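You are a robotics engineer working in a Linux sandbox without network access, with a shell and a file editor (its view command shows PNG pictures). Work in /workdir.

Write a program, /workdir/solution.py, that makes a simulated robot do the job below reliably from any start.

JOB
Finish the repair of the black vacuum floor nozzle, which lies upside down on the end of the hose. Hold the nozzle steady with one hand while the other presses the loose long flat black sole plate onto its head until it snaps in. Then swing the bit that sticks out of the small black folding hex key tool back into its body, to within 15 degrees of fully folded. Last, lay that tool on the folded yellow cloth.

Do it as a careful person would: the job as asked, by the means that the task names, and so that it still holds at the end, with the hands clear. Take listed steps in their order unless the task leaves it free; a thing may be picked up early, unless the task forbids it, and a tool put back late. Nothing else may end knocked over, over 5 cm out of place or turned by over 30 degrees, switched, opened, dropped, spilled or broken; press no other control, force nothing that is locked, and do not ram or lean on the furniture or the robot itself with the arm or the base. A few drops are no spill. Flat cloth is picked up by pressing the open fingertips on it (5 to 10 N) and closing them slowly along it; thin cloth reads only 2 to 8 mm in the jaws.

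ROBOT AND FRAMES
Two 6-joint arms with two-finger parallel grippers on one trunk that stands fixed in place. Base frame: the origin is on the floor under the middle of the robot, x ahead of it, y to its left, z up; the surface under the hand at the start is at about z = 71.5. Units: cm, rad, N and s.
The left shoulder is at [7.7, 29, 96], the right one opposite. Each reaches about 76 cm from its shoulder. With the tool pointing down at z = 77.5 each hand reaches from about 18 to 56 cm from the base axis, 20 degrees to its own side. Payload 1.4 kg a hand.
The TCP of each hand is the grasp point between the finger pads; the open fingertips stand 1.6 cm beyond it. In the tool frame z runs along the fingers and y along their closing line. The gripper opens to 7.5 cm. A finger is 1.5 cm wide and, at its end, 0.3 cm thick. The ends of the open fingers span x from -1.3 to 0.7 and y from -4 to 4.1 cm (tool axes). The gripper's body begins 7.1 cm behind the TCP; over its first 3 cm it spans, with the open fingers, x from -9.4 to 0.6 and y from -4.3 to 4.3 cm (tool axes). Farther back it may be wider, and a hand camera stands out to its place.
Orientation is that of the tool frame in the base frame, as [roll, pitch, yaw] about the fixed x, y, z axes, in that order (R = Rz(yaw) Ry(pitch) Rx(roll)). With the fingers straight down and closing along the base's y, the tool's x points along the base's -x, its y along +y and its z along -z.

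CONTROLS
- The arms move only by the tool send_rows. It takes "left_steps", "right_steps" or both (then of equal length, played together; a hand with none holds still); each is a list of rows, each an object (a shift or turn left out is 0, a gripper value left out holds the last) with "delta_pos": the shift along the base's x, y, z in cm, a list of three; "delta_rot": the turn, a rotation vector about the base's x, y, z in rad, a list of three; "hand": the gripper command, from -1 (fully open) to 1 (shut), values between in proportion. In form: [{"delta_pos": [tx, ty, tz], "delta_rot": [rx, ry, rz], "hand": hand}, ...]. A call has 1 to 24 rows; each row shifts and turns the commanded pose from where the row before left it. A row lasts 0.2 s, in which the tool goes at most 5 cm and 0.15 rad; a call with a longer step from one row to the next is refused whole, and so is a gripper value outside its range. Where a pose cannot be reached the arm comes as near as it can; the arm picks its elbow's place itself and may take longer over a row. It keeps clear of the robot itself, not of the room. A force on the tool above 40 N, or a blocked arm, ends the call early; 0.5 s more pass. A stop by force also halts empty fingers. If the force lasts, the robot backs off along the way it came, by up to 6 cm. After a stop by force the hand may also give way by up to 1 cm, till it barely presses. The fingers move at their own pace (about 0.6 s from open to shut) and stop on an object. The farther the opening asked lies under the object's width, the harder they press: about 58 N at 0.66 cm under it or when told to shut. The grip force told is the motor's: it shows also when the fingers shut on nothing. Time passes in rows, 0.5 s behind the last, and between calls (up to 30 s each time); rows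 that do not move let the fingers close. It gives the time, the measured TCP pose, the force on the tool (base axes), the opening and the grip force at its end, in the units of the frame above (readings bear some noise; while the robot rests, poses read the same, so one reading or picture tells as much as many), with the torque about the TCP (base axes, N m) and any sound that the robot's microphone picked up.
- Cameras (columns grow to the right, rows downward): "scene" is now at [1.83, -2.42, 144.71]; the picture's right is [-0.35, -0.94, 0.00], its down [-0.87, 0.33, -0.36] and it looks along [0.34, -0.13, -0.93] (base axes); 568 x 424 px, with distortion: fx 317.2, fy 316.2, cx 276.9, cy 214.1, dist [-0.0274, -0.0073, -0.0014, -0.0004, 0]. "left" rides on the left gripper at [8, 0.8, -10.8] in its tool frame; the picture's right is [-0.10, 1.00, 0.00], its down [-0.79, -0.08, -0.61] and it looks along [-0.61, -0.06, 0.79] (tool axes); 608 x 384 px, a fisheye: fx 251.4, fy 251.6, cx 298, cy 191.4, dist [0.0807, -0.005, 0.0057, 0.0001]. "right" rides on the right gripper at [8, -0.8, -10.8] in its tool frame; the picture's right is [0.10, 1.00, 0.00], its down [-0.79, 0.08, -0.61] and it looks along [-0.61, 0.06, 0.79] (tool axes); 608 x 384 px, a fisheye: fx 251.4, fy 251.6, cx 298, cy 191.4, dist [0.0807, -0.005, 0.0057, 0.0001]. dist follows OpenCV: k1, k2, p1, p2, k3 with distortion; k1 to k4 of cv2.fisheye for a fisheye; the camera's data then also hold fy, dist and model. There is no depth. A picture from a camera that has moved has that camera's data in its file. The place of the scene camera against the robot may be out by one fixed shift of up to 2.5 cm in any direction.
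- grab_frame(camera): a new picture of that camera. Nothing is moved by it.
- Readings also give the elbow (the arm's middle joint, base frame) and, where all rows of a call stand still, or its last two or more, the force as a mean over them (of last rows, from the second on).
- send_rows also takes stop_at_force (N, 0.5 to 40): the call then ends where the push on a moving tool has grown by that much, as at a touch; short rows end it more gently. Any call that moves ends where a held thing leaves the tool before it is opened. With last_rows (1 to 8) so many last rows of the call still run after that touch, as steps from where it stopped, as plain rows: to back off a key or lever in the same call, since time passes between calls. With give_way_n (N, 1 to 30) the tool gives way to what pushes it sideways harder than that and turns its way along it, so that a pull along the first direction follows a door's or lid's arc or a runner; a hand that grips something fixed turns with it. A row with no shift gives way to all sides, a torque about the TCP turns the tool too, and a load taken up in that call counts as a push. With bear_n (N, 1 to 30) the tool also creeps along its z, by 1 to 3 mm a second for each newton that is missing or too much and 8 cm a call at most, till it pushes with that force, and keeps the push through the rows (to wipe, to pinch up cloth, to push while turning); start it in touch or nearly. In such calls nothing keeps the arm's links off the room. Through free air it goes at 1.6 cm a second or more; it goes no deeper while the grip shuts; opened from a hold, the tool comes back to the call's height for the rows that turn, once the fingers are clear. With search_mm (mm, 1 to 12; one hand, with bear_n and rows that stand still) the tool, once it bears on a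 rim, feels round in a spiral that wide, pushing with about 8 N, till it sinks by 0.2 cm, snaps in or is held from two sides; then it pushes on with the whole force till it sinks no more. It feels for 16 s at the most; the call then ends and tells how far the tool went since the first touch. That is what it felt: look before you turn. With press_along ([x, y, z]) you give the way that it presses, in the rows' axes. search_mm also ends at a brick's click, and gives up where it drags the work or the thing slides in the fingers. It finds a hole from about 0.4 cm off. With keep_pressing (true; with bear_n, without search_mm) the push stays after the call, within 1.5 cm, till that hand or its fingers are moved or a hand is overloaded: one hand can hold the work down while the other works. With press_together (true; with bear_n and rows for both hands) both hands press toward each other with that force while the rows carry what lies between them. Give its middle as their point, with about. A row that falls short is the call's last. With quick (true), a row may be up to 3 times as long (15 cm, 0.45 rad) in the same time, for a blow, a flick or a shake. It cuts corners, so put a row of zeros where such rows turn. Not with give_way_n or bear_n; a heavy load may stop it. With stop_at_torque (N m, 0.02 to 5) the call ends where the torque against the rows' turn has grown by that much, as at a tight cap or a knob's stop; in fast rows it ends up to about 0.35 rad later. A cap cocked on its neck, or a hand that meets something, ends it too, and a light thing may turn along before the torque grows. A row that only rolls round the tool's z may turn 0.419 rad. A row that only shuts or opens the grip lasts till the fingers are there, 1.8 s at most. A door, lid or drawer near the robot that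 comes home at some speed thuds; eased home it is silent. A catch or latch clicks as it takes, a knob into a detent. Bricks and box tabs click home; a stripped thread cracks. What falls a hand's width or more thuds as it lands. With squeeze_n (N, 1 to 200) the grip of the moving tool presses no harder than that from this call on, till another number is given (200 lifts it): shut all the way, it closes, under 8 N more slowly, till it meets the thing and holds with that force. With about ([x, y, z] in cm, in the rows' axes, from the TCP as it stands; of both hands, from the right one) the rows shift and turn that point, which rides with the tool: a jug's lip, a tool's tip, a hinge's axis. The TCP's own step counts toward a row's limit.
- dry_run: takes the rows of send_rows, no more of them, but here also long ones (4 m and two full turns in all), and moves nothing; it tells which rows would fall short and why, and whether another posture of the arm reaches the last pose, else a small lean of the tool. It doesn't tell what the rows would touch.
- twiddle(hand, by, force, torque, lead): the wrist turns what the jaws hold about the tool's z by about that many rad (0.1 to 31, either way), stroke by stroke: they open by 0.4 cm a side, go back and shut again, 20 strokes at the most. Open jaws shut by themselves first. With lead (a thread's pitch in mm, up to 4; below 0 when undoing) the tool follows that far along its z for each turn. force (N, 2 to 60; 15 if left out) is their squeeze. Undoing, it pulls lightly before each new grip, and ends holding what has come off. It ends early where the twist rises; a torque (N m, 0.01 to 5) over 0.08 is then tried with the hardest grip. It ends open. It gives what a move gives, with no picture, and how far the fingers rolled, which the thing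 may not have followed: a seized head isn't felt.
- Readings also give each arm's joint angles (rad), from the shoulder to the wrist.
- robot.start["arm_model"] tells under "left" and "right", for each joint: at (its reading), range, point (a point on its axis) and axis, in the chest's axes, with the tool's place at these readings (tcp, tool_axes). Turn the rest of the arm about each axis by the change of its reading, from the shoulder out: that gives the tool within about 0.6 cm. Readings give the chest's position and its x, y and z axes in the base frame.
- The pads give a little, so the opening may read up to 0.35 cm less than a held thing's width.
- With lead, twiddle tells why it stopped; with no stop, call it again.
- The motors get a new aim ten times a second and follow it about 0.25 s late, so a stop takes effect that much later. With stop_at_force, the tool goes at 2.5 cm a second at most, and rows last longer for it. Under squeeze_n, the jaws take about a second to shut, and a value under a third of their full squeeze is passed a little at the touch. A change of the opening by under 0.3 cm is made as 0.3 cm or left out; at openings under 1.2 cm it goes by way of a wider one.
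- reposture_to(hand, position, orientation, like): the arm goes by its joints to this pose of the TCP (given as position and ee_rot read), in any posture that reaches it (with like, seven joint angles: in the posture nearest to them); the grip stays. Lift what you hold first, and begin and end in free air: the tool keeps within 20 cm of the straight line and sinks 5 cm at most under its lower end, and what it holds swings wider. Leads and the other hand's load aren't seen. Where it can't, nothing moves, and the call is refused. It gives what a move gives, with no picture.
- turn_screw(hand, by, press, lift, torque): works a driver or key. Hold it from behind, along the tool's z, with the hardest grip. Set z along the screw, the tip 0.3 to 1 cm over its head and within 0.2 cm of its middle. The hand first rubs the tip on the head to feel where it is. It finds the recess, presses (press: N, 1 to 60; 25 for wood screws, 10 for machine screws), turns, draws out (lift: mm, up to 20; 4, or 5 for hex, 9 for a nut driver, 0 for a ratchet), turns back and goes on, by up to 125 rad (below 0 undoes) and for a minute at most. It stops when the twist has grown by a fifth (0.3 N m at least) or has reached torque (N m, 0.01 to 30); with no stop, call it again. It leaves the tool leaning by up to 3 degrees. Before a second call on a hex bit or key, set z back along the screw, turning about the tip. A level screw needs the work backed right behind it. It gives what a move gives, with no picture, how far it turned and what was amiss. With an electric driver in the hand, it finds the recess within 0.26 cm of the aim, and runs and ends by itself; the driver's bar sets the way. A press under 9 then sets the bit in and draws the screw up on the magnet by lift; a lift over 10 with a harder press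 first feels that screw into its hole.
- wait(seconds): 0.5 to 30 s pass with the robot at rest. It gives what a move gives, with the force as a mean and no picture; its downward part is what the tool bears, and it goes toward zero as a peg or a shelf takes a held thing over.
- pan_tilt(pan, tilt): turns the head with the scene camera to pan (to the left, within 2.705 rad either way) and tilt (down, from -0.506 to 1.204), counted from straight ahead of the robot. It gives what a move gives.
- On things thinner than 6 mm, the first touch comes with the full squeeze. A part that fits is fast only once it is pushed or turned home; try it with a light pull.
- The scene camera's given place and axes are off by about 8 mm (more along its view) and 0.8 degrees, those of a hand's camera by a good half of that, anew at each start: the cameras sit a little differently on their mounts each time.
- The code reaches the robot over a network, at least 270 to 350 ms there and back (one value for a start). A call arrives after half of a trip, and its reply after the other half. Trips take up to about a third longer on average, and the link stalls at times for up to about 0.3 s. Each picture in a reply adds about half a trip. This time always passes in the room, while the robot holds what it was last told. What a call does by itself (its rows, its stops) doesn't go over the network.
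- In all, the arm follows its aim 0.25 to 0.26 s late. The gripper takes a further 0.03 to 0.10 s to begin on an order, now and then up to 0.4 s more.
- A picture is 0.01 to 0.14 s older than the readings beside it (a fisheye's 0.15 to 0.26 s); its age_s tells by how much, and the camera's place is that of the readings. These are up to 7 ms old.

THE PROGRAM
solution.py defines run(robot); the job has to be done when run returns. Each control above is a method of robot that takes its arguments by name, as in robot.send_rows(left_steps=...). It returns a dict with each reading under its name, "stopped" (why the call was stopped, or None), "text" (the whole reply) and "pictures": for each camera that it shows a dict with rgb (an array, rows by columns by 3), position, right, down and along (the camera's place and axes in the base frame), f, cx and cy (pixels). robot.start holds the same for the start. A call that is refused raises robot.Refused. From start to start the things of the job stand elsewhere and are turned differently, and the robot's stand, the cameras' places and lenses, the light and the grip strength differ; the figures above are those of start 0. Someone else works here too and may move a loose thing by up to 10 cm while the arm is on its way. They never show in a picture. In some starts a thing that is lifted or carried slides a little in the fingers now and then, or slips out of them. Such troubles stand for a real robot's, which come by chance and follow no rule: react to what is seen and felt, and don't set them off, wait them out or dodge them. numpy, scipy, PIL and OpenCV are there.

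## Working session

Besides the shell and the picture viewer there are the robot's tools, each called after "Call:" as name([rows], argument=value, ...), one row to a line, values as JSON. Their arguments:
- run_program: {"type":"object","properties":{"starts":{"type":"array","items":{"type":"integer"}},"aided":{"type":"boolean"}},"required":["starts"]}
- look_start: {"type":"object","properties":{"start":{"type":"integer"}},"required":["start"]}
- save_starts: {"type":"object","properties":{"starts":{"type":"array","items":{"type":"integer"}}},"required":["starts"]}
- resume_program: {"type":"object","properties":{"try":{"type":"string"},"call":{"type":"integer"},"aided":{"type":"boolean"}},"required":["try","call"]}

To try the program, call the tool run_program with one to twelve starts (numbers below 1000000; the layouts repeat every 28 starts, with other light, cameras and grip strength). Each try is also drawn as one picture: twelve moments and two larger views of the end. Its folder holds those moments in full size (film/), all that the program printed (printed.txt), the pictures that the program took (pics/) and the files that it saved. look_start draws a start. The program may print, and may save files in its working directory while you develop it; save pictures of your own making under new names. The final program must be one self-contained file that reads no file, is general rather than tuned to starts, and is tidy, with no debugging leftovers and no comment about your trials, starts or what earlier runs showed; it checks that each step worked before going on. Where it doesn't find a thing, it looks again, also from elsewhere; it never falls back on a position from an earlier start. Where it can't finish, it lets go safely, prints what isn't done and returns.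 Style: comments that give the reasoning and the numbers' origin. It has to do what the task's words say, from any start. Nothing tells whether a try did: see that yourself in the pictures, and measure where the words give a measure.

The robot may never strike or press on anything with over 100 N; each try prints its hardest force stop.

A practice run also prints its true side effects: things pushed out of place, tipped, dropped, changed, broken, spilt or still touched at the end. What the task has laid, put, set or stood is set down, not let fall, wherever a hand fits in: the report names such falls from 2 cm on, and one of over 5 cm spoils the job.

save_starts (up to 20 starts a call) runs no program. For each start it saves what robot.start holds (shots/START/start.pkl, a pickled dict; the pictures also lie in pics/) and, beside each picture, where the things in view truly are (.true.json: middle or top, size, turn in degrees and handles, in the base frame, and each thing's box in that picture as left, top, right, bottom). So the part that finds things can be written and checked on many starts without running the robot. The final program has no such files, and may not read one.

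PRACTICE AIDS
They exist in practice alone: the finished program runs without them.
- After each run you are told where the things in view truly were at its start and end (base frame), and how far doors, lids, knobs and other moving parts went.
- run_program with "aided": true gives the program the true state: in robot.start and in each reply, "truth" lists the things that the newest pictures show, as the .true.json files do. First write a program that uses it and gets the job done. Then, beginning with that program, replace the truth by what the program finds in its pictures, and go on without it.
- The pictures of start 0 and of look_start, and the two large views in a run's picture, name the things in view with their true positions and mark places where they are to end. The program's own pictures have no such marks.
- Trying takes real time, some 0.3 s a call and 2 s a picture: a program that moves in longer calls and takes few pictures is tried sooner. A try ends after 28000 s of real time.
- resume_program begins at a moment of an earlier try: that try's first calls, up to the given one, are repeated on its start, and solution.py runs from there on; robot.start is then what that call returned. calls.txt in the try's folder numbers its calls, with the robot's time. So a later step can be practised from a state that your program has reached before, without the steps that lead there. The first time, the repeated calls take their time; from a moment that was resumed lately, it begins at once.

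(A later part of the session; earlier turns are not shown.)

Call:
run_program(starts=[71020,71021,71022,71023,71024,71025,71026,71027,71028])

```text
start 71020: the program ran to its end; ended at 351 s after 240 calls; force stops 0; side effects: none; picture: runs/076_start71020/film.png
truly, at the start (base frame, cm): vacuum floor nozzle middle [48.8, -1.5, 73.5], turned 105.0 degrees; nozzle head middle [57.2, 2.9, 72.8], turned to 0.0 degrees (shut -14.0, open 14.0); fold-out cross-head bit middle [57.7, -28.6, 72.5], turned to 178.0 degrees (shut 0.0, open 180.0); folding hex key tool middle [59.4, -23.6, 72.6], turned 164.0 degrees; folded cleaning cloth middle [43.1, -27.6, 72.5], turned -135.0 degrees; vacuum hose handle middle [34.3, -13.0, 73.4], turned 105.0 degrees; steel parts dish middle [47.7, -44.2, 72.3], turned -131.0 degrees; six millimetre hex key middle [59.4, -21.5, 72.7], turned to 0.0 degrees (shut 0.0, open 180.0); five millimetre hex key middle [60.3, -21.7, 72.7], turned to 0.0 degrees (shut 0.0, open 180.0); far nozzle wheel middle [54.9, -4.0, 74.4], turned to 0.0 degrees (shut 0.0, open 360.0); near nozzle wheel middle [49.9, 3.4, 74.4], turned to 0.0 degrees (shut 0.0, open 360.0)
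truly, at the end (base frame, cm): vacuum floor nozzle middle [48.6, -1.0, 73.5], turned 105.0 degrees; nozzle head middle [57.0, 3.5, 72.8], turned to -0.0 degrees (shut -14.0, open 14.0); folding hex key tool middle [42.0, -27.9, 74.6], turned -81.0 degrees; folded cleaning cloth middle [43.0, -27.7, 72.5], turned -135.0 degrees; six millimetre hex key middle [40.0, -28.9, 74.7], turned to 0.1 degrees (shut 0.0, open 180.0); five millimetre hex key middle [39.9, -28.0, 74.7], turned to 0.1 degrees (shut 0.0, open 180.0); four millimetre hex key middle [39.8, -27.3, 74.7], turned to 0.1 degrees (shut 0.0, open 180.0); steel parts dish middle [47.7, -44.2, 72.3], turned -131.0 degrees; vacuum hose handle middle [34.3, -12.6, 73.4], turned 106.0 degrees; plastic chip middle [33.0, -4.8, 71.6], turned -165.0 degrees
truly, parts that move: nozzle head turns from -14 (shut) to 14 (open) degrees: 0 at the start, -0.1 to 0 on the way, -0 at the end; fold-out cross-head bit turns from 0 (shut) to 180 (open) degrees: 178 at the start, 12.7 to 180 on the way, 12.8 at the end; six millimetre hex key turns from 0 (shut) to 180 (open) degrees: 0 at the start, 0 to 0.1 on the way, 0.1 at the end; five millimetre hex key turns from 0 (shut) to 180 (open) degrees: 0 at the start, 0 to 0.1 on the way, 0.1 at the end; far nozzle wheel turns from 0 (shut) to 360 (open) degrees: 0 at the start, 0 to 0 on the way, 0 at the end; near nozzle wheel turns from 0 (shut) to 360 (open) degrees: 0 at the start, 0 to 0 on the way, 0 at the end; four millimetre hex key turns from 0 (shut) to 180 (open) degrees: 0 at the start, 0 to 0.1 on the way, 0.1 at the end; three millimetre hex key turns from 0 (shut) to 180 (open) degrees: 0 at the start, 0 to 0.1 on the way, 0.1 at the end
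Done: the sole plate is snapped in, and the folded tool lies on the cloth.

start 71021: the program ran to its end; ended at 353 s after 215 calls; force stops 0; side effects: none; picture: runs/076_start71021/film.png
truly, at the start (base frame, cm): vacuum floor nozzle middle [45.2, 2.1, 73.5], turned 105.0 degrees; nozzle head middle [53.7, 6.5, 72.8], turned to 0.0 degrees (shut -14.0, open 14.0); fold-out cross-head bit middle [48.4, -14.9, 72.5], turned to 178.0 degrees (shut 0.0, open 180.0); folding hex key tool middle [53.0, -12.5, 72.6], turned 120.0 degrees; folded cleaning cloth middle [39.6, -24.0, 72.5], turned -135.0 degrees; vacuum hose handle middle [30.8, -9.4, 73.4], turned 105.0 degrees; steel parts dish middle [44.2, -40.7, 72.3], turned -131.0 degrees; plastic chip middle [15.2, -22.7, 71.6], turned -165.0 degrees; far nozzle wheel middle [51.4, -0.5, 74.4], turned to 0.0 degrees (shut 0.0, open 360.0); near nozzle wheel middle [46.4, 6.9, 74.4], turned to 0.0 degrees (shut 0.0, open 360.0); black hand vacuum plug middle [71.1, -28.6, 73.4], turned 110.0 degrees
truly, at the end (base frame, cm): vacuum floor nozzle middle [45.4, 2.2, 73.5], turned 101.0 degrees; nozzle head middle [54.2, 6.1, 72.8], turned to -0.0 degrees (shut -14.0, open 14.0); folding hex key tool middle [40.8, -23.9, 74.6], turned -76.0 degrees; folded cleaning cloth middle [39.7, -24.4, 72.5], turned -135.0 degrees; six millimetre hex key middle [39.0, -25.0, 74.7], turned to 0.2 degrees (shut 0.0, open 180.0); steel parts dish middle [44.2, -40.7, 72.3], turned -131.0 degrees; five millimetre hex key middle [38.7, -24.2, 74.7], turned to 0.2 degrees (shut 0.0, open 180.0); four millimetre hex key middle [38.6, -23.5, 74.7], turned to 0.2 degrees (shut 0.0, open 180.0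); vacuum hose handle middle [30.7, -8.9, 73.4], turned 104.0 degrees
truly, parts that move: nozzle head turns from -14 (shut) to 14 (open) degrees: 0 at the start, 0 to 0.1 on the way, -0 at the end; fold-out cross-head bit turns from 0 (shut) to 180 (open) degrees: 178 at the start, 12.8 to 180 on the way, 13 at the end; far nozzle wheel turns from 0 (shut) to 360 (open) degrees: 0 at the start, 0 to 0 on the way, 0 at the end; near nozzle wheel turns from 0 (shut) to 360 (open) degrees: 0 at the start, 0 to 0 on the way, 0 at the end; three millimetre hex key turns from 0 (shut) to 180 (open) degrees: 0 at the start, 0 to 0.2 on the way, 0.2 at the end; six millimetre hex key turns from 0 (shut) to 180 (open) degrees: 0 at the start, 0 to 0.2 on the way, 0.2 at the end; five millimetre hex key turns from 0 (shut) to 180 (open) degrees: 0 at the start, 0 to 0.2 on the way, 0.2 at the end; two millimetre hex key turns from 0 (shut) to 180 (open) degrees: 0 at the start, 0 to 0.2 on the way, 0.2 at the end
Done: the sole plate is snapped in, and the folded tool lies on the cloth.

start 71022: the program ran to its end; ended at 353 s after 217 calls; force stops 0; side effects: none; picture: runs/076_start71022/film.png
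truly, at the start (base frame, cm): vacuum floor nozzle middle [45.2, 2.1, 73.5], turned 105.0 degrees; nozzle head middle [53.7, 6.5, 72.8], turned to 0.0 degrees (shut -14.0, open 14.0); folding hex key tool middle [59.4, -14.7, 72.6], turned -130.0 degrees; folded cleaning cloth middle [39.6, -24.0, 72.5], turned -135.0 degrees; near nozzle wheel middle [46.4, 6.9, 74.4], turned to 0.0 degrees (shut 0.0, open 360.0); vacuum hose handle middle [30.8, -9.4, 73.4], turned 105.0 degrees; far nozzle wheel middle [51.4, -0.5, 74.4], turned to 0.0 degrees (shut 0.0, open 360.0); plastic chip middle [15.2, -22.7, 71.6], turned -165.0 degrees; steel parts dish middle [44.2, -40.7, 72.3], turned -131.0 degrees; nozzle sole plate middle [63.0, 14.9, 72.0], turned -135.0 degrees
truly, at the end (base frame, cm): vacuum floor nozzle middle [45.2, 2.3, 73.5], turned 105.0 degrees; nozzle head middle [53.6, 6.8, 72.8], turned to -0.0 degrees (shut -14.0, open 14.0); fold-out cross-head bit middle [38.0, -24.0, 74.3], turned to 12.7 degrees (shut 0.0, open 180.0); folding hex key tool middle [39.4, -23.9, 74.6], turned 101.0 degrees; folded cleaning cloth middle [39.6, -24.0, 72.5], turned -135.0 degrees; two millimetre hex key middle [37.5, -25.2, 74.7], turned to 0.7 degrees (shut 0.0, open 180.0); steel parts dish middle [44.2, -40.7, 72.3], turned -131.0 degrees; three millimetre hex key middle [37.2, -23.4, 74.7], turned to 0.2 degrees (shut 0.0, open 180.0); five millimetre hex key middle [41.5, -23.8, 74.6], turned to 2.1 degrees (shut 0.0, open 180.0); six millimetre hex key middle [41.4, -23.0, 74.6], turned to 2.3 degrees (shut 0.0, open 180.0); plastic chip middle [15.2, -22.7, 71.6], turned -165.0 degrees; vacuum hose handle middle [30.8, -9.3, 73.4], turned 105.0 degrees
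truly, parts that move: nozzle head turns from -14 (shut) to 14 (open) degrees: 0 at the start, 0 to 0 on the way, -0 at the end; near nozzle wheel turns from 0 (shut) to 360 (open) degrees: 0 at the start, 0 to 0 on the way, 0 at the end; far nozzle wheel turns from 0 (shut) to 360 (open) degrees: 0 at the start, 0 to 0 on the way, 0 at the end; fold-out cross-head bit turns from 0 (shut) to 180 (open) degrees: 178 at the start, 12.6 to 179.9 on the way, 12.7 at the end; four millimetre hex key turns from 0 (shut) to 180 (open) degrees: 0 at the start, 0 to 2.2 on the way, 2.2 at the end; five millimetre hex key turns from 0 (shut) to 180 (open) degrees: 0 at the start, 0 to 2.1 on the way, 2.1 at the end; six millimetre hex key turns from 0 (shut) to 180 (open) degrees: 0 at the start, 0 to 2.3 on the way, 2.3 at the end; two millimetre hex key turns from 0 (shut) to 180 (open) degrees: 0 at the start, 0 to 0.7 on the way, 0.7 at the end
folding the bit: stopped in row 3 (right hand): the held thing left the tool; the commanded pose is now the measured one
Done: the sole plate is snapped in, and the folded tool lies on the cloth.

start 71023: the program ran to its end; ended at 307 s after 192 calls; force stops 0; side effects: none; picture: runs/076_start71023/film.png
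truly, at the start (base frame, cm): vacuum floor nozzle middle [45.2, 2.1, 73.5], turned 105.0 degrees; nozzle head middle [53.7, 6.5, 72.8], turned to 0.0 degrees (shut -14.0, open 14.0); fold-out cross-head bit middle [58.9, -14.3, 72.5], turned to 178.0 degrees (shut 0.0, open 180.0); folding hex key tool middle [55.7, -18.4, 72.6], turned -35.0 degrees; folded cleaning cloth middle [39.6, -24.0, 72.5], turned -135.0 degrees; vacuum hose handle middle [30.8, -9.4, 73.4], turned 105.0 degrees; five millimetre hex key middle [54.2, -20.0, 72.7], turned to 0.0 degrees (shut 0.0, open 180.0); six millimetre hex key middle [54.9, -20.5, 72.7], turned to 0.0 degrees (shut 0.0, open 180.0); steel parts dish middle [44.2, -40.7, 72.3], turned -131.0 degrees; plastic chip middle [15.2, -22.7, 71.6], turned -165.0 degrees; far nozzle wheel middle [51.4, -0.5, 74.4], turned to 0.0 degrees (shut 0.0, open 360.0); near nozzle wheel middle [46.4, 6.9, 74.4], turned to 0.0 degrees (shut 0.0, open 360.0); black hand vacuum plug middle [71.1, -28.6, 73.4], turned 110.0 degrees
truly, at the end (base frame, cm): vacuum floor nozzle middle [45.2, 2.2, 73.5], turned 105.0 degrees; nozzle head middle [53.7, 6.6, 72.8], turned to -0.0 degrees (shut -14.0, open 14.0); fold-out cross-head bit middle [37.5, -23.6, 74.3], turned to 12.0 degrees (shut 0.0, open 180.0); folding hex key tool middle [38.9, -23.6, 74.6], turned 101.0 degrees; folded cleaning cloth middle [39.6, -24.0, 72.5], turned -135.0 degrees; two millimetre hex key middle [37.0, -24.9, 74.7], turned to 0.1 degrees (shut 0.0, open 180.0); steel parts dish middle [44.2, -40.7, 72.3], turned -131.0 degrees; three millimetre hex key middle [36.7, -23.0, 74.7], turned to 0.1 degrees (shut 0.0, open 180.0); five millimetre hex key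 middle [41.0, -23.5, 74.7], turned to 0.1 degrees (shut 0.0, open 180.0); six millimetre hex key middle [40.8, -22.6, 74.7], turned to 0.1 degrees (shut 0.0, open 180.0); plastic chip middle [15.2, -22.7, 71.6], turned -165.0 degrees; vacuum hose handle middle [30.8, -9.3, 73.4], turned 105.0 degrees
truly, parts that move: nozzle head turns from -14 (shut) to 14 (open) degrees: 0 at the start, -0.1 to 0.1 on the way, -0 at the end; fold-out cross-head bit turns from 0 (shut) to 180 (open) degrees: 178 at the start, 11.9 to 180 on the way, 12 at the end; five millimetre hex key turns from 0 (shut) to 180 (open) degrees: 0 at the start, 0 to 0.1 on the way, 0.1 at the end; six millimetre hex key turns from 0 (shut) to 180 (open) degrees: 0 at the start, 0 to 0.1 on the way, 0.1 at the end; far nozzle wheel turns from 0 (shut) to 360 (open) degrees: 0 at the start, 0 to 0 on the way, 0 at the end; near nozzle wheel turns from 0 (shut) to 360 (open) degrees: 0 at the start, 0 to 0 on the way, 0 at the end; four millimetre hex key turns from 0 (shut) to 180 (open) degrees: 0 at the start, 0 to 0.1 on the way, 0.1 at the end; three millimetre hex key turns from 0 (shut) to 180 (open) degrees: 0 at the start, 0 to 0.1 on the way, 0.1 at the end
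Done: the sole plate is snapped in, and the folded tool lies on the cloth.

start 71024: the program ran to its end; ended at 373 s after 243 calls; force stops 0; side effects: none; picture: runs/076_start71024/film.png
truly, at the start (base frame, cm): vacuum floor nozzle middle [41.7, -1.5, 73.5], turned 105.0 degrees; nozzle head middle [50.2, 2.9, 72.8], turned to 0.0 degrees (shut -14.0, open 14.0); folding hex key tool middle [59.4, -16.9, 72.6], turned 97.0 degrees; folded cleaning cloth middle [36.1, -27.6, 72.5], turned -135.0 degrees; near nozzle wheel middle [42.9, 3.4, 74.4], turned to 0.0 degrees (shut 0.0, open 360.0); vacuum hose handle middle [27.3, -13.0, 73.4], turned 105.0 degrees; far nozzle wheel middle [47.9, -4.0, 74.4], turned to 0.0 degrees (shut 0.0, open 360.0); steel parts dish middle [40.7, -44.2, 72.3], turned -131.0 degrees; nozzle sole plate middle [59.5, 11.4, 72.0], turned -135.0 degrees
truly, at the end (base frame, cm): vacuum floor nozzle middle [41.5, -1.2, 73.5], turned 105.0 degrees; nozzle head middle [50.0, 3.2, 72.8], turned to 0.1 degrees (shut -14.0, open 14.0); fold-out cross-head bit middle [34.5, -27.4, 74.3], turned to 12.9 degrees (shut 0.0, open 180.0); folding hex key tool middle [35.9, -27.4, 74.6], turned 97.0 degrees; folded cleaning cloth middle [36.1, -27.1, 72.5], turned -135.0 degrees; two millimetre hex key middle [34.0, -28.5, 74.7], turned to 0.2 degrees (shut 0.0, open 180.0); three millimetre hex key middle [33.7, -26.7, 74.7], turned to 0.2 degrees (shut 0.0, open 180.0); steel parts dish middle [40.7, -44.2, 72.3], turned -131.0 degrees; five millimetre hex key middle [38.1, -27.4, 74.7], turned to 0.2 degrees (shut 0.0, open 180.0); six millimetre hex key middle [37.9, -26.5, 74.7], turned to 0.2 degrees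 (shut 0.0, open 180.0); vacuum hose handle middle [27.2, -12.8, 73.5], turned 106.0 degrees
truly, parts that move: nozzle head turns from -14 (shut) to 14 (open) degrees: 0 at the start, 0 to 0.2 on the way, 0.1 at the end; near nozzle wheel turns from 0 (shut) to 360 (open) degrees: 0 at the start, 0 to 0 on the way, 0 at the end; far nozzle wheel turns from 0 (shut) to 360 (open) degrees: 0 at the start, 0 to 0 on the way, 0 at the end; fold-out cross-head bit turns from 0 (shut) to 180 (open) degrees: 178 at the start, 12.8 to 180 on the way, 12.9 at the end; two millimetre hex key turns from 0 (shut) to 180 (open) degrees: 0 at the start, 0 to 0.2 on the way, 0.2 at the end; three millimetre hex key turns from 0 (shut) to 180 (open) degrees: 0 at the start, 0 to 0.2 on the way, 0.2 at the end; six millimetre hex key turns from 0 (shut) to 180 (open) degrees: 0 at the start, 0 to 0.2 on the way, 0.2 at the end; five millimetre hex key turns from 0 (shut) to 180 (open) degrees: 0 at the start, 0 to 0.2 on the way, 0.2 at the end
Done: the sole plate is snapped in, and the folded tool lies on the cloth.

start 71025: the program ran to its end; ended at 343 s after 218 calls; force stops 1, the hardest at 40 N; side effects: none; picture: runs/076_start71025/film.png
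truly, at the start (base frame, cm): vacuum floor nozzle middle [48.8, -1.5, 73.5], turned 105.0 degrees; nozzle head middle [57.2, 2.9, 72.8], turned to 0.0 degrees (shut -14.0, open 14.0); fold-out cross-head bit middle [51.0, -18.8, 72.5], turned to 178.0 degrees (shut 0.0, open 180.0); folding hex key tool middle [55.8, -21.0, 72.6], turned 67.0 degrees; folded cleaning cloth middle [43.1, -27.6, 72.5], turned -135.0 degrees; vacuum hose handle middle [34.3, -13.0, 73.4], turned 105.0 degrees; two millimetre hex key middle [53.5, -21.0, 72.6], turned to 0.0 degrees (shut 0.0, open 180.0); plastic chip middle [18.7, -26.2, 71.6], turned -165.0 degrees; steel parts dish middle [47.7, -44.2, 72.3], turned -131.0 degrees; far nozzle wheel middle [54.9, -4.0, 74.4], turned to 0.0 degrees (shut 0.0, open 360.0); grit crumb by the sockets middle [59.8, -41.7, 71.8], turned 13.0 degrees; near nozzle wheel middle [49.9, 3.4, 74.4], turned to 0.0 degrees (shut 0.0, open 360.0); black hand vacuum plug middle [74.6, -32.2, 73.4], turned 110.0 degrees
truly, at the end (base frame, cm): vacuum floor nozzle middle [48.8, -1.4, 73.5], turned 105.0 degrees; nozzle head middle [57.3, 3.1, 72.8], turned to -0.0 degrees (shut -14.0, open 14.0); folding hex key tool middle [42.4, -28.0, 74.6], turned -86.0 degrees; folded cleaning cloth middle [43.2, -28.1, 72.5], turned -135.0 degrees; six millimetre hex key middle [40.3, -28.8, 74.7], turned to 0.2 degrees (shut 0.0, open 180.0); five millimetre hex key middle [40.2, -27.9, 74.7], turned to 0.2 degrees (shut 0.0, open 180.0); four millimetre hex key middle [40.2, -27.2, 74.7], turned to 0.2 degrees (shut 0.0, open 180.0); steel parts dish middle [47.7, -44.2, 72.3], turned -131.0 degrees; vacuum hose handle middle [34.4, -12.9, 73.4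], turned 105.0 degrees
truly, parts that move: nozzle head turns from -14 (shut) to 14 (open) degrees: 0 at the start, -0.4 to 0 on the way, -0 at the end; fold-out cross-head bit turns from 0 (shut) to 180 (open) degrees: 178 at the start, 12.7 to 179.8 on the way, 12.8 at the end; two millimetre hex key turns from 0 (shut) to 180 (open) degrees: 0 at the start, 0 to 0.2 on the way, 0.2 at the end; far nozzle wheel turns from 0 (shut) to 360 (open) degrees: 0 at the start, 0 to 0 on the way, 0 at the end; near nozzle wheel turns from 0 (shut) to 360 (open) degrees: 0 at the start, 0 to 0 on the way, 0 at the end; three millimetre hex key turns from 0 (shut) to 180 (open) degrees: 0 at the start, 0 to 0.2 on the way, 0.2 at the end; four millimetre hex key turns from 0 (shut) to 180 (open) degrees: 0 at the start, 0 to 0.2 on the way, 0.2 at the end; five millimetre hex key turns from 0 (shut) to 180 (open) degrees: 0 at the start, 0 to 0.2 on the way, 0.2 at the end
Done: the sole plate is snapped in, and the folded tool lies on the cloth.

start 71026: the program ran to its end; ended at 337 s after 211 calls; force stops 0; side effects: none; picture: runs/076_start71026/film.png
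truly, at the start (base frame, cm): vacuum floor nozzle middle [48.8, -1.5, 73.5], turned 105.0 degrees; nozzle head middle [57.2, 2.9, 72.8], turned to 0.0 degrees (shut -14.0, open 14.0); fold-out cross-head bit middle [54.4, -19.1, 72.5], turned to 178.0 degrees (shut 0.0, open 180.0); folding hex key tool middle [58.2, -15.5, 72.6], turned 136.0 degrees; folded cleaning cloth middle [43.1, -27.6, 72.5], turned -135.0 degrees; vacuum hose handle middle [34.3, -13.0, 73.4], turned 105.0 degrees; plastic chip middle [18.7, -26.2, 71.6], turned -165.0 degrees; steel parts dish middle [47.7, -44.2, 72.3], turned -131.0 degrees; far nozzle wheel middle [54.9, -4.0, 74.4], turned to 0.0 degrees (shut 0.0, open 360.0); near nozzle wheel middle [49.9, 3.4, 74.4], turned to 0.0 degrees (shut 0.0, open 360.0); black hand vacuum plug middle [74.6, -32.2, 73.4], turned 110.0 degrees
truly, at the end (base frame, cm): vacuum floor nozzle middle [48.8, -1.4, 73.5], turned 105.0 degrees; nozzle head middle [57.3, 3.0, 72.8], turned to -0.0 degrees (shut -14.0, open 14.0); folding hex key tool middle [42.4, -28.1, 74.6], turned -85.0 degrees; folded cleaning cloth middle [43.1, -27.7, 72.5], turned -135.0 degrees; six millimetre hex key middle [40.3, -28.9, 74.7], turned to 0.2 degrees (shut 0.0, open 180.0); five millimetre hex key middle [40.2, -28.0, 74.7], turned to 0.2 degrees (shut 0.0, open 180.0); four millimetre hex key middle [40.2, -27.3, 74.7], turned to 0.2 degrees (shut 0.0, open 180.0); steel parts dish middle [47.7, -44.2, 72.3], turned -131.0 degrees; vacuum hose handle middle [34.4, -12.9, 73.4], turned 105.0 degrees
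truly, parts that move: nozzle head turns from -14 (shut) to 14 (open) degrees: 0 at the start, 0 to 0 on the way, -0 at the end; fold-out cross-head bit turns from 0 (shut) to 180 (open) degrees: 178 at the start, 12.7 to 178.6 on the way, 12.8 at the end; far nozzle wheel turns from 0 (shut) to 360 (open) degrees: 0 at the start, 0 to 0 on the way, 0 at the end; near nozzle wheel turns from 0 (shut) to 360 (open) degrees: 0 at the start, 0 to 0 on the way, 0 at the end; six millimetre hex key turns from 0 (shut) to 180 (open) degrees: 0 at the start, 0 to 0.2 on the way, 0.2 at the end; three millimetre hex key turns from 0 (shut) to 180 (open) degrees: 0 at the start, 0 to 0.1 on the way, 0.1 at the end; five millimetre hex key turns from 0 (shut) to 180 (open) degrees: 0 at the start, 0 to 0.2 on the way, 0.2 at the end; four millimetre hex key turns from 0 (shut) to 180 (open) degrees: 0 at the start, 0 to 0.2 on the way, 0.2 at the end
Done: the sole plate is snapped in, and the folded tool lies on the cloth.

start 71027: the program ran to its end; ended at 391 s after 256 calls; force stops 0; side effects: none; picture: runs/076_start71027/film.png
truly, at the start (base frame, cm): vacuum floor nozzle middle [45.2, 2.1, 73.5], turned 105.0 degrees; nozzle head middle [53.7, 6.5, 72.8], turned to 0.0 degrees (shut -14.0, open 14.0); fold-out cross-head bit middle [51.7, -20.8, 72.5], turned to 178.0 degrees (shut 0.0, open 180.0); folding hex key tool middle [51.8, -15.5, 72.6], turned -179.0 degrees; folded cleaning cloth middle [39.6, -24.0, 72.5], turned -135.0 degrees; vacuum hose handle middle [30.8, -9.4, 73.4], turned 105.0 degrees; plastic chip middle [15.2, -22.7, 71.6], turned -165.0 degrees; steel parts dish middle [44.2, -40.7, 72.3], turned -131.0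 degrees; far nozzle wheel middle [51.4, -0.5, 74.4], turned to 0.0 degrees (shut 0.0, open 360.0); near nozzle wheel middle [46.4, 6.9, 74.4], turned to 0.0 degrees (shut 0.0, open 360.0)
truly, at the end (base frame, cm): vacuum floor nozzle middle [45.2, 2.3, 73.5], turned 106.0 degrees; nozzle head middle [53.6, 6.8, 72.8], turned to -0.0 degrees (shut -14.0, open 14.0); fold-out cross-head bit middle [37.2, -23.7, 74.3], turned to 13.0 degrees (shut 0.0, open 180.0); folding hex key tool middle [38.6, -23.6, 74.6], turned 102.0 degrees; folded cleaning cloth middle [39.4, -23.5, 72.5], turned -136.0 degrees; two millimetre hex key middle [36.8, -24.9, 74.7], turned to 0.2 degrees (shut 0.0, open 180.0); steel parts dish middle [44.2, -40.7, 72.3], turned -131.0 degrees; three millimetre hex key middle [36.4, -23.1, 74.7], turned to 0.2 degrees (shut 0.0, open 180.0); five millimetre hex key middle [40.8, -23.4, 74.7], turned to 0.2 degrees (shut 0.0, open 180.0); six millimetre hex key middle [40.6, -22.5, 74.7], turned to 0.2 degrees (shut 0.0, open 180.0); vacuum hose handle middle [30.8, -9.3, 73.4], turned 105.0 degrees; near nozzle wheel middle [46.3, 7.2, 74.4], turned to -0.0 degrees (shut 0.0, open 360.0)
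truly, parts that move: nozzle head turns from -14 (shut) to 14 (open) degrees: 0 at the start, -0.1 to 0 on the way, -0 at the end; fold-out cross-head bit turns from 0 (shut) to 180 (open) degrees: 178 at the start, 12.9 to 179.9 on the way, 13 at the end; far nozzle wheel turns from 0 (shut) to 360 (open) degrees: 0 at the start, 0 to 0 on the way, -0 at the end; near nozzle wheel turns from 0 (shut) to 360 (open) degrees: 0 at the start, 0 to 0 on the way, -0 at the end; five millimetre hex key turns from 0 (shut) to 180 (open) degrees: 0 at the start, 0 to 0.2 on the way, 0.2 at the end; hand vacuum switch turns from -11 (shut) to 11 (open) degrees: -11 at the start, -11 to -11 on the way, -11 at the end; six millimetre hex key turns from 0 (shut) to 180 (open) degrees: 0 at the start, 0 to 0.2 on the way, 0.2 at the end; four millimetre hex key turns from 0 (shut) to 180 (open) degrees: 0 at the start, 0 to 0.2 on the way, 0.2 at the end
Done: the sole plate is snapped in, and the folded tool lies on the cloth.

start 71028: the program ran to its end; ended at 416 s after 267 calls; force stops 0; side effects: none; picture: runs/076_start71028/film.png
truly, at the start (base frame, cm): vacuum floor nozzle middle [45.2, 2.1, 73.5], turned 105.0 degrees; nozzle head middle [53.7, 6.5, 72.8], turned to 0.0 degrees (shut -14.0, open 14.0); folding hex key tool middle [59.5, -13.7, 72.6], turned -148.0 degrees; folded cleaning cloth middle [39.6, -24.0, 72.5], turned -135.0 degrees; vacuum hose handle middle [30.8, -9.4, 73.4], turned 105.0 degrees; plastic chip middle [15.2, -22.7, 71.6], turned -165.0 degrees; steel parts dish middle [44.2, -40.7, 72.3], turned -131.0 degrees; far nozzle wheel middle [51.4, -0.5, 74.4], turned to 0.0 degrees (shut 0.0, open 360.0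); near nozzle wheel middle [46.4, 6.9, 74.4], turned to 0.0 degrees (shut 0.0, open 360.0); black hand vacuum plug middle [71.1, -28.6, 73.4], turned 110.0 degrees
truly, at the end (base frame, cm): vacuum floor nozzle middle [45.1, 2.4, 73.5], turned 105.0 degrees; nozzle head middle [53.5, 6.8, 72.8], turned to -0.0 degrees (shut -14.0, open 14.0); folding hex key tool middle [38.5, -24.5, 74.6], turned -78.0 degrees; folded cleaning cloth middle [39.6, -24.1, 72.5], turned -135.0 degrees; six millimetre hex key middle [36.6, -25.6, 74.7], turned to 0.2 degrees (shut 0.0, open 180.0); five millimetre hex key middle [36.4, -24.7, 74.7], turned to 0.2 degrees (shut 0.0, open 180.0); steel parts dish middle [44.2, -40.7, 72.3], turned -131.0 degrees; four millimetre hex key middle [36.2, -24.1, 74.7], turned to 0.2 degrees (shut 0.0, open 180.0); vacuum hose handle middle [30.7, -9.2, 73.4], turned 106.0 degrees; near nozzle wheel middle [46.2, 7.2, 74.4], turned to 0.0 degrees (shut 0.0, open 360.0)
truly, parts that move: nozzle head turns from -14 (shut) to 14 (open) degrees: 0 at the start, -0.1 to 0 on the way, -0 at the end; far nozzle wheel turns from 0 (shut) to 360 (open) degrees: 0 at the start, 0 to 0 on the way, 0 at the end; near nozzle wheel turns from 0 (shut) to 360 (open) degrees: 0 at the start, 0 to 0 on the way, 0 at the end; fold-out cross-head bit turns from 0 (shut) to 180 (open) degrees: 178 at the start, 12.8 to 180 on the way, 12.9 at the end; fan speed knob turns from 0 (shut) to 100 (open) degrees: 0 at the start, 0 to 0 on the way, 0 at the end; six millimetre hex key turns from 0 (shut) to 180 (open) degrees: 0 at the start, 0 to 0.2 on the way, 0.2 at the end; five millimetre hex key turns from 0 (shut) to 180 (open) degrees: 0 at the start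, 0 to 0.2 on the way, 0.2 at the end; four millimetre hex key turns from 0 (shut) to 180 (open) degrees: 0 at the start, 0 to 0.2 on the way, 0.2 at the end
Done: the sole plate is snapped in, and the folded tool lies on the cloth.
```

```bash
cd /workdir; cat dev/ends.py; python3 dev/ends.py 076; ls runs/076_start71025; grep -n -i "stop\|snap" runs/076_start71025/calls.txt | head -20
```

```text
"""python3 dev/ends.py NNN : last scene picture cropped about nozzle and cloth, and last left-hand picture"""
import sys,glob,json,cv2,numpy as np
sys.path.insert(0,'/workdir')
tiles=[]
for d in sorted(glob.glob(f'/workdir/runs/{sys.argv[1]}_start*')):
    f=sorted(glob.glob(d+'/film/*.png'))[-1]; im=cv2.imread(f)
    hsv=cv2.cvtColor(im,cv2.COLOR_BGR2HSV); m=((hsv[...,0]>20)&(hsv[...,0]<35)&(hsv[...,1]>130)&(hsv[...,2]>90)).astype(np.uint8)
    m[:im.shape[0]//3]=0
    n,l,st,c=cv2.connectedComponentsWithStats(m); k=1+st[1:,4].argmax(); x,y=c[k].astype(int)
    x0,y0=max(x-185,0),max(y-85,0); crop=im[y0:y0+130,x0:x0+240]
    crop=cv2.resize(crop,(480,260),interpolation=cv2.INTER_CUBIC); crop=(255*(crop/255)**0.65).astype(np.uint8)
    cv2.putText(crop,d.split('start')[1],(5,20),0,0.6,(255,255,255),2); tiles.append(crop)
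while len(tiles)%3: tiles.append(tiles[0]*0)
cv2.imwrite('/workdir/view/a.png',np.vstack([np.hstack(tiles[i:i+3]) for i in range(0,len(tiles),3)]))
calls.txt
film
film.png
pics
printed.txt
solution.py
```

View /workdir/view/a.png

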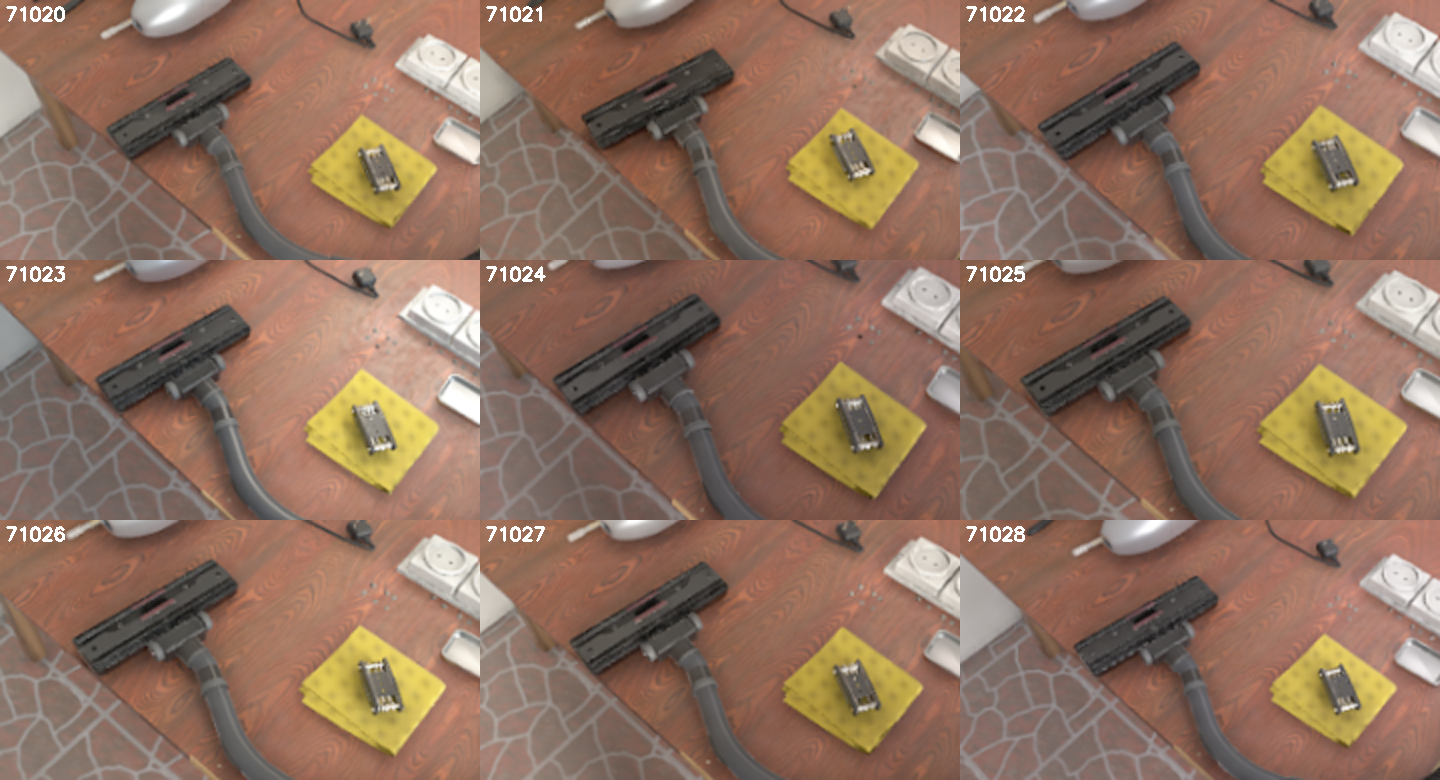

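```bash
cd /workdir; head -5 runs/076_start71025/calls.txt; grep -n -i "bear\|force\|reposture" runs/076_start71025/calls.txt | cut -c1-260 | head -20; cat runs/076_start71025/printed.txt
```

```text
1 0.9 s reposture_to
2 2.6 s send_rows
3 3.7 s reposture_to
4 5.9 s send_rows
5 7.2 s send_rows
1:1 0.9 s reposture_to
3:3 3.7 s reposture_to
76:76 117.7 s reposture_to
80:80 123.3 s reposture_to
84:84 133.6 s reposture_to
175:175 272.5 s reposture_to
217:217 340.4 s reposture_to
Done: the sole plate is snapped in, and the folded tool lies on the cloth.
```

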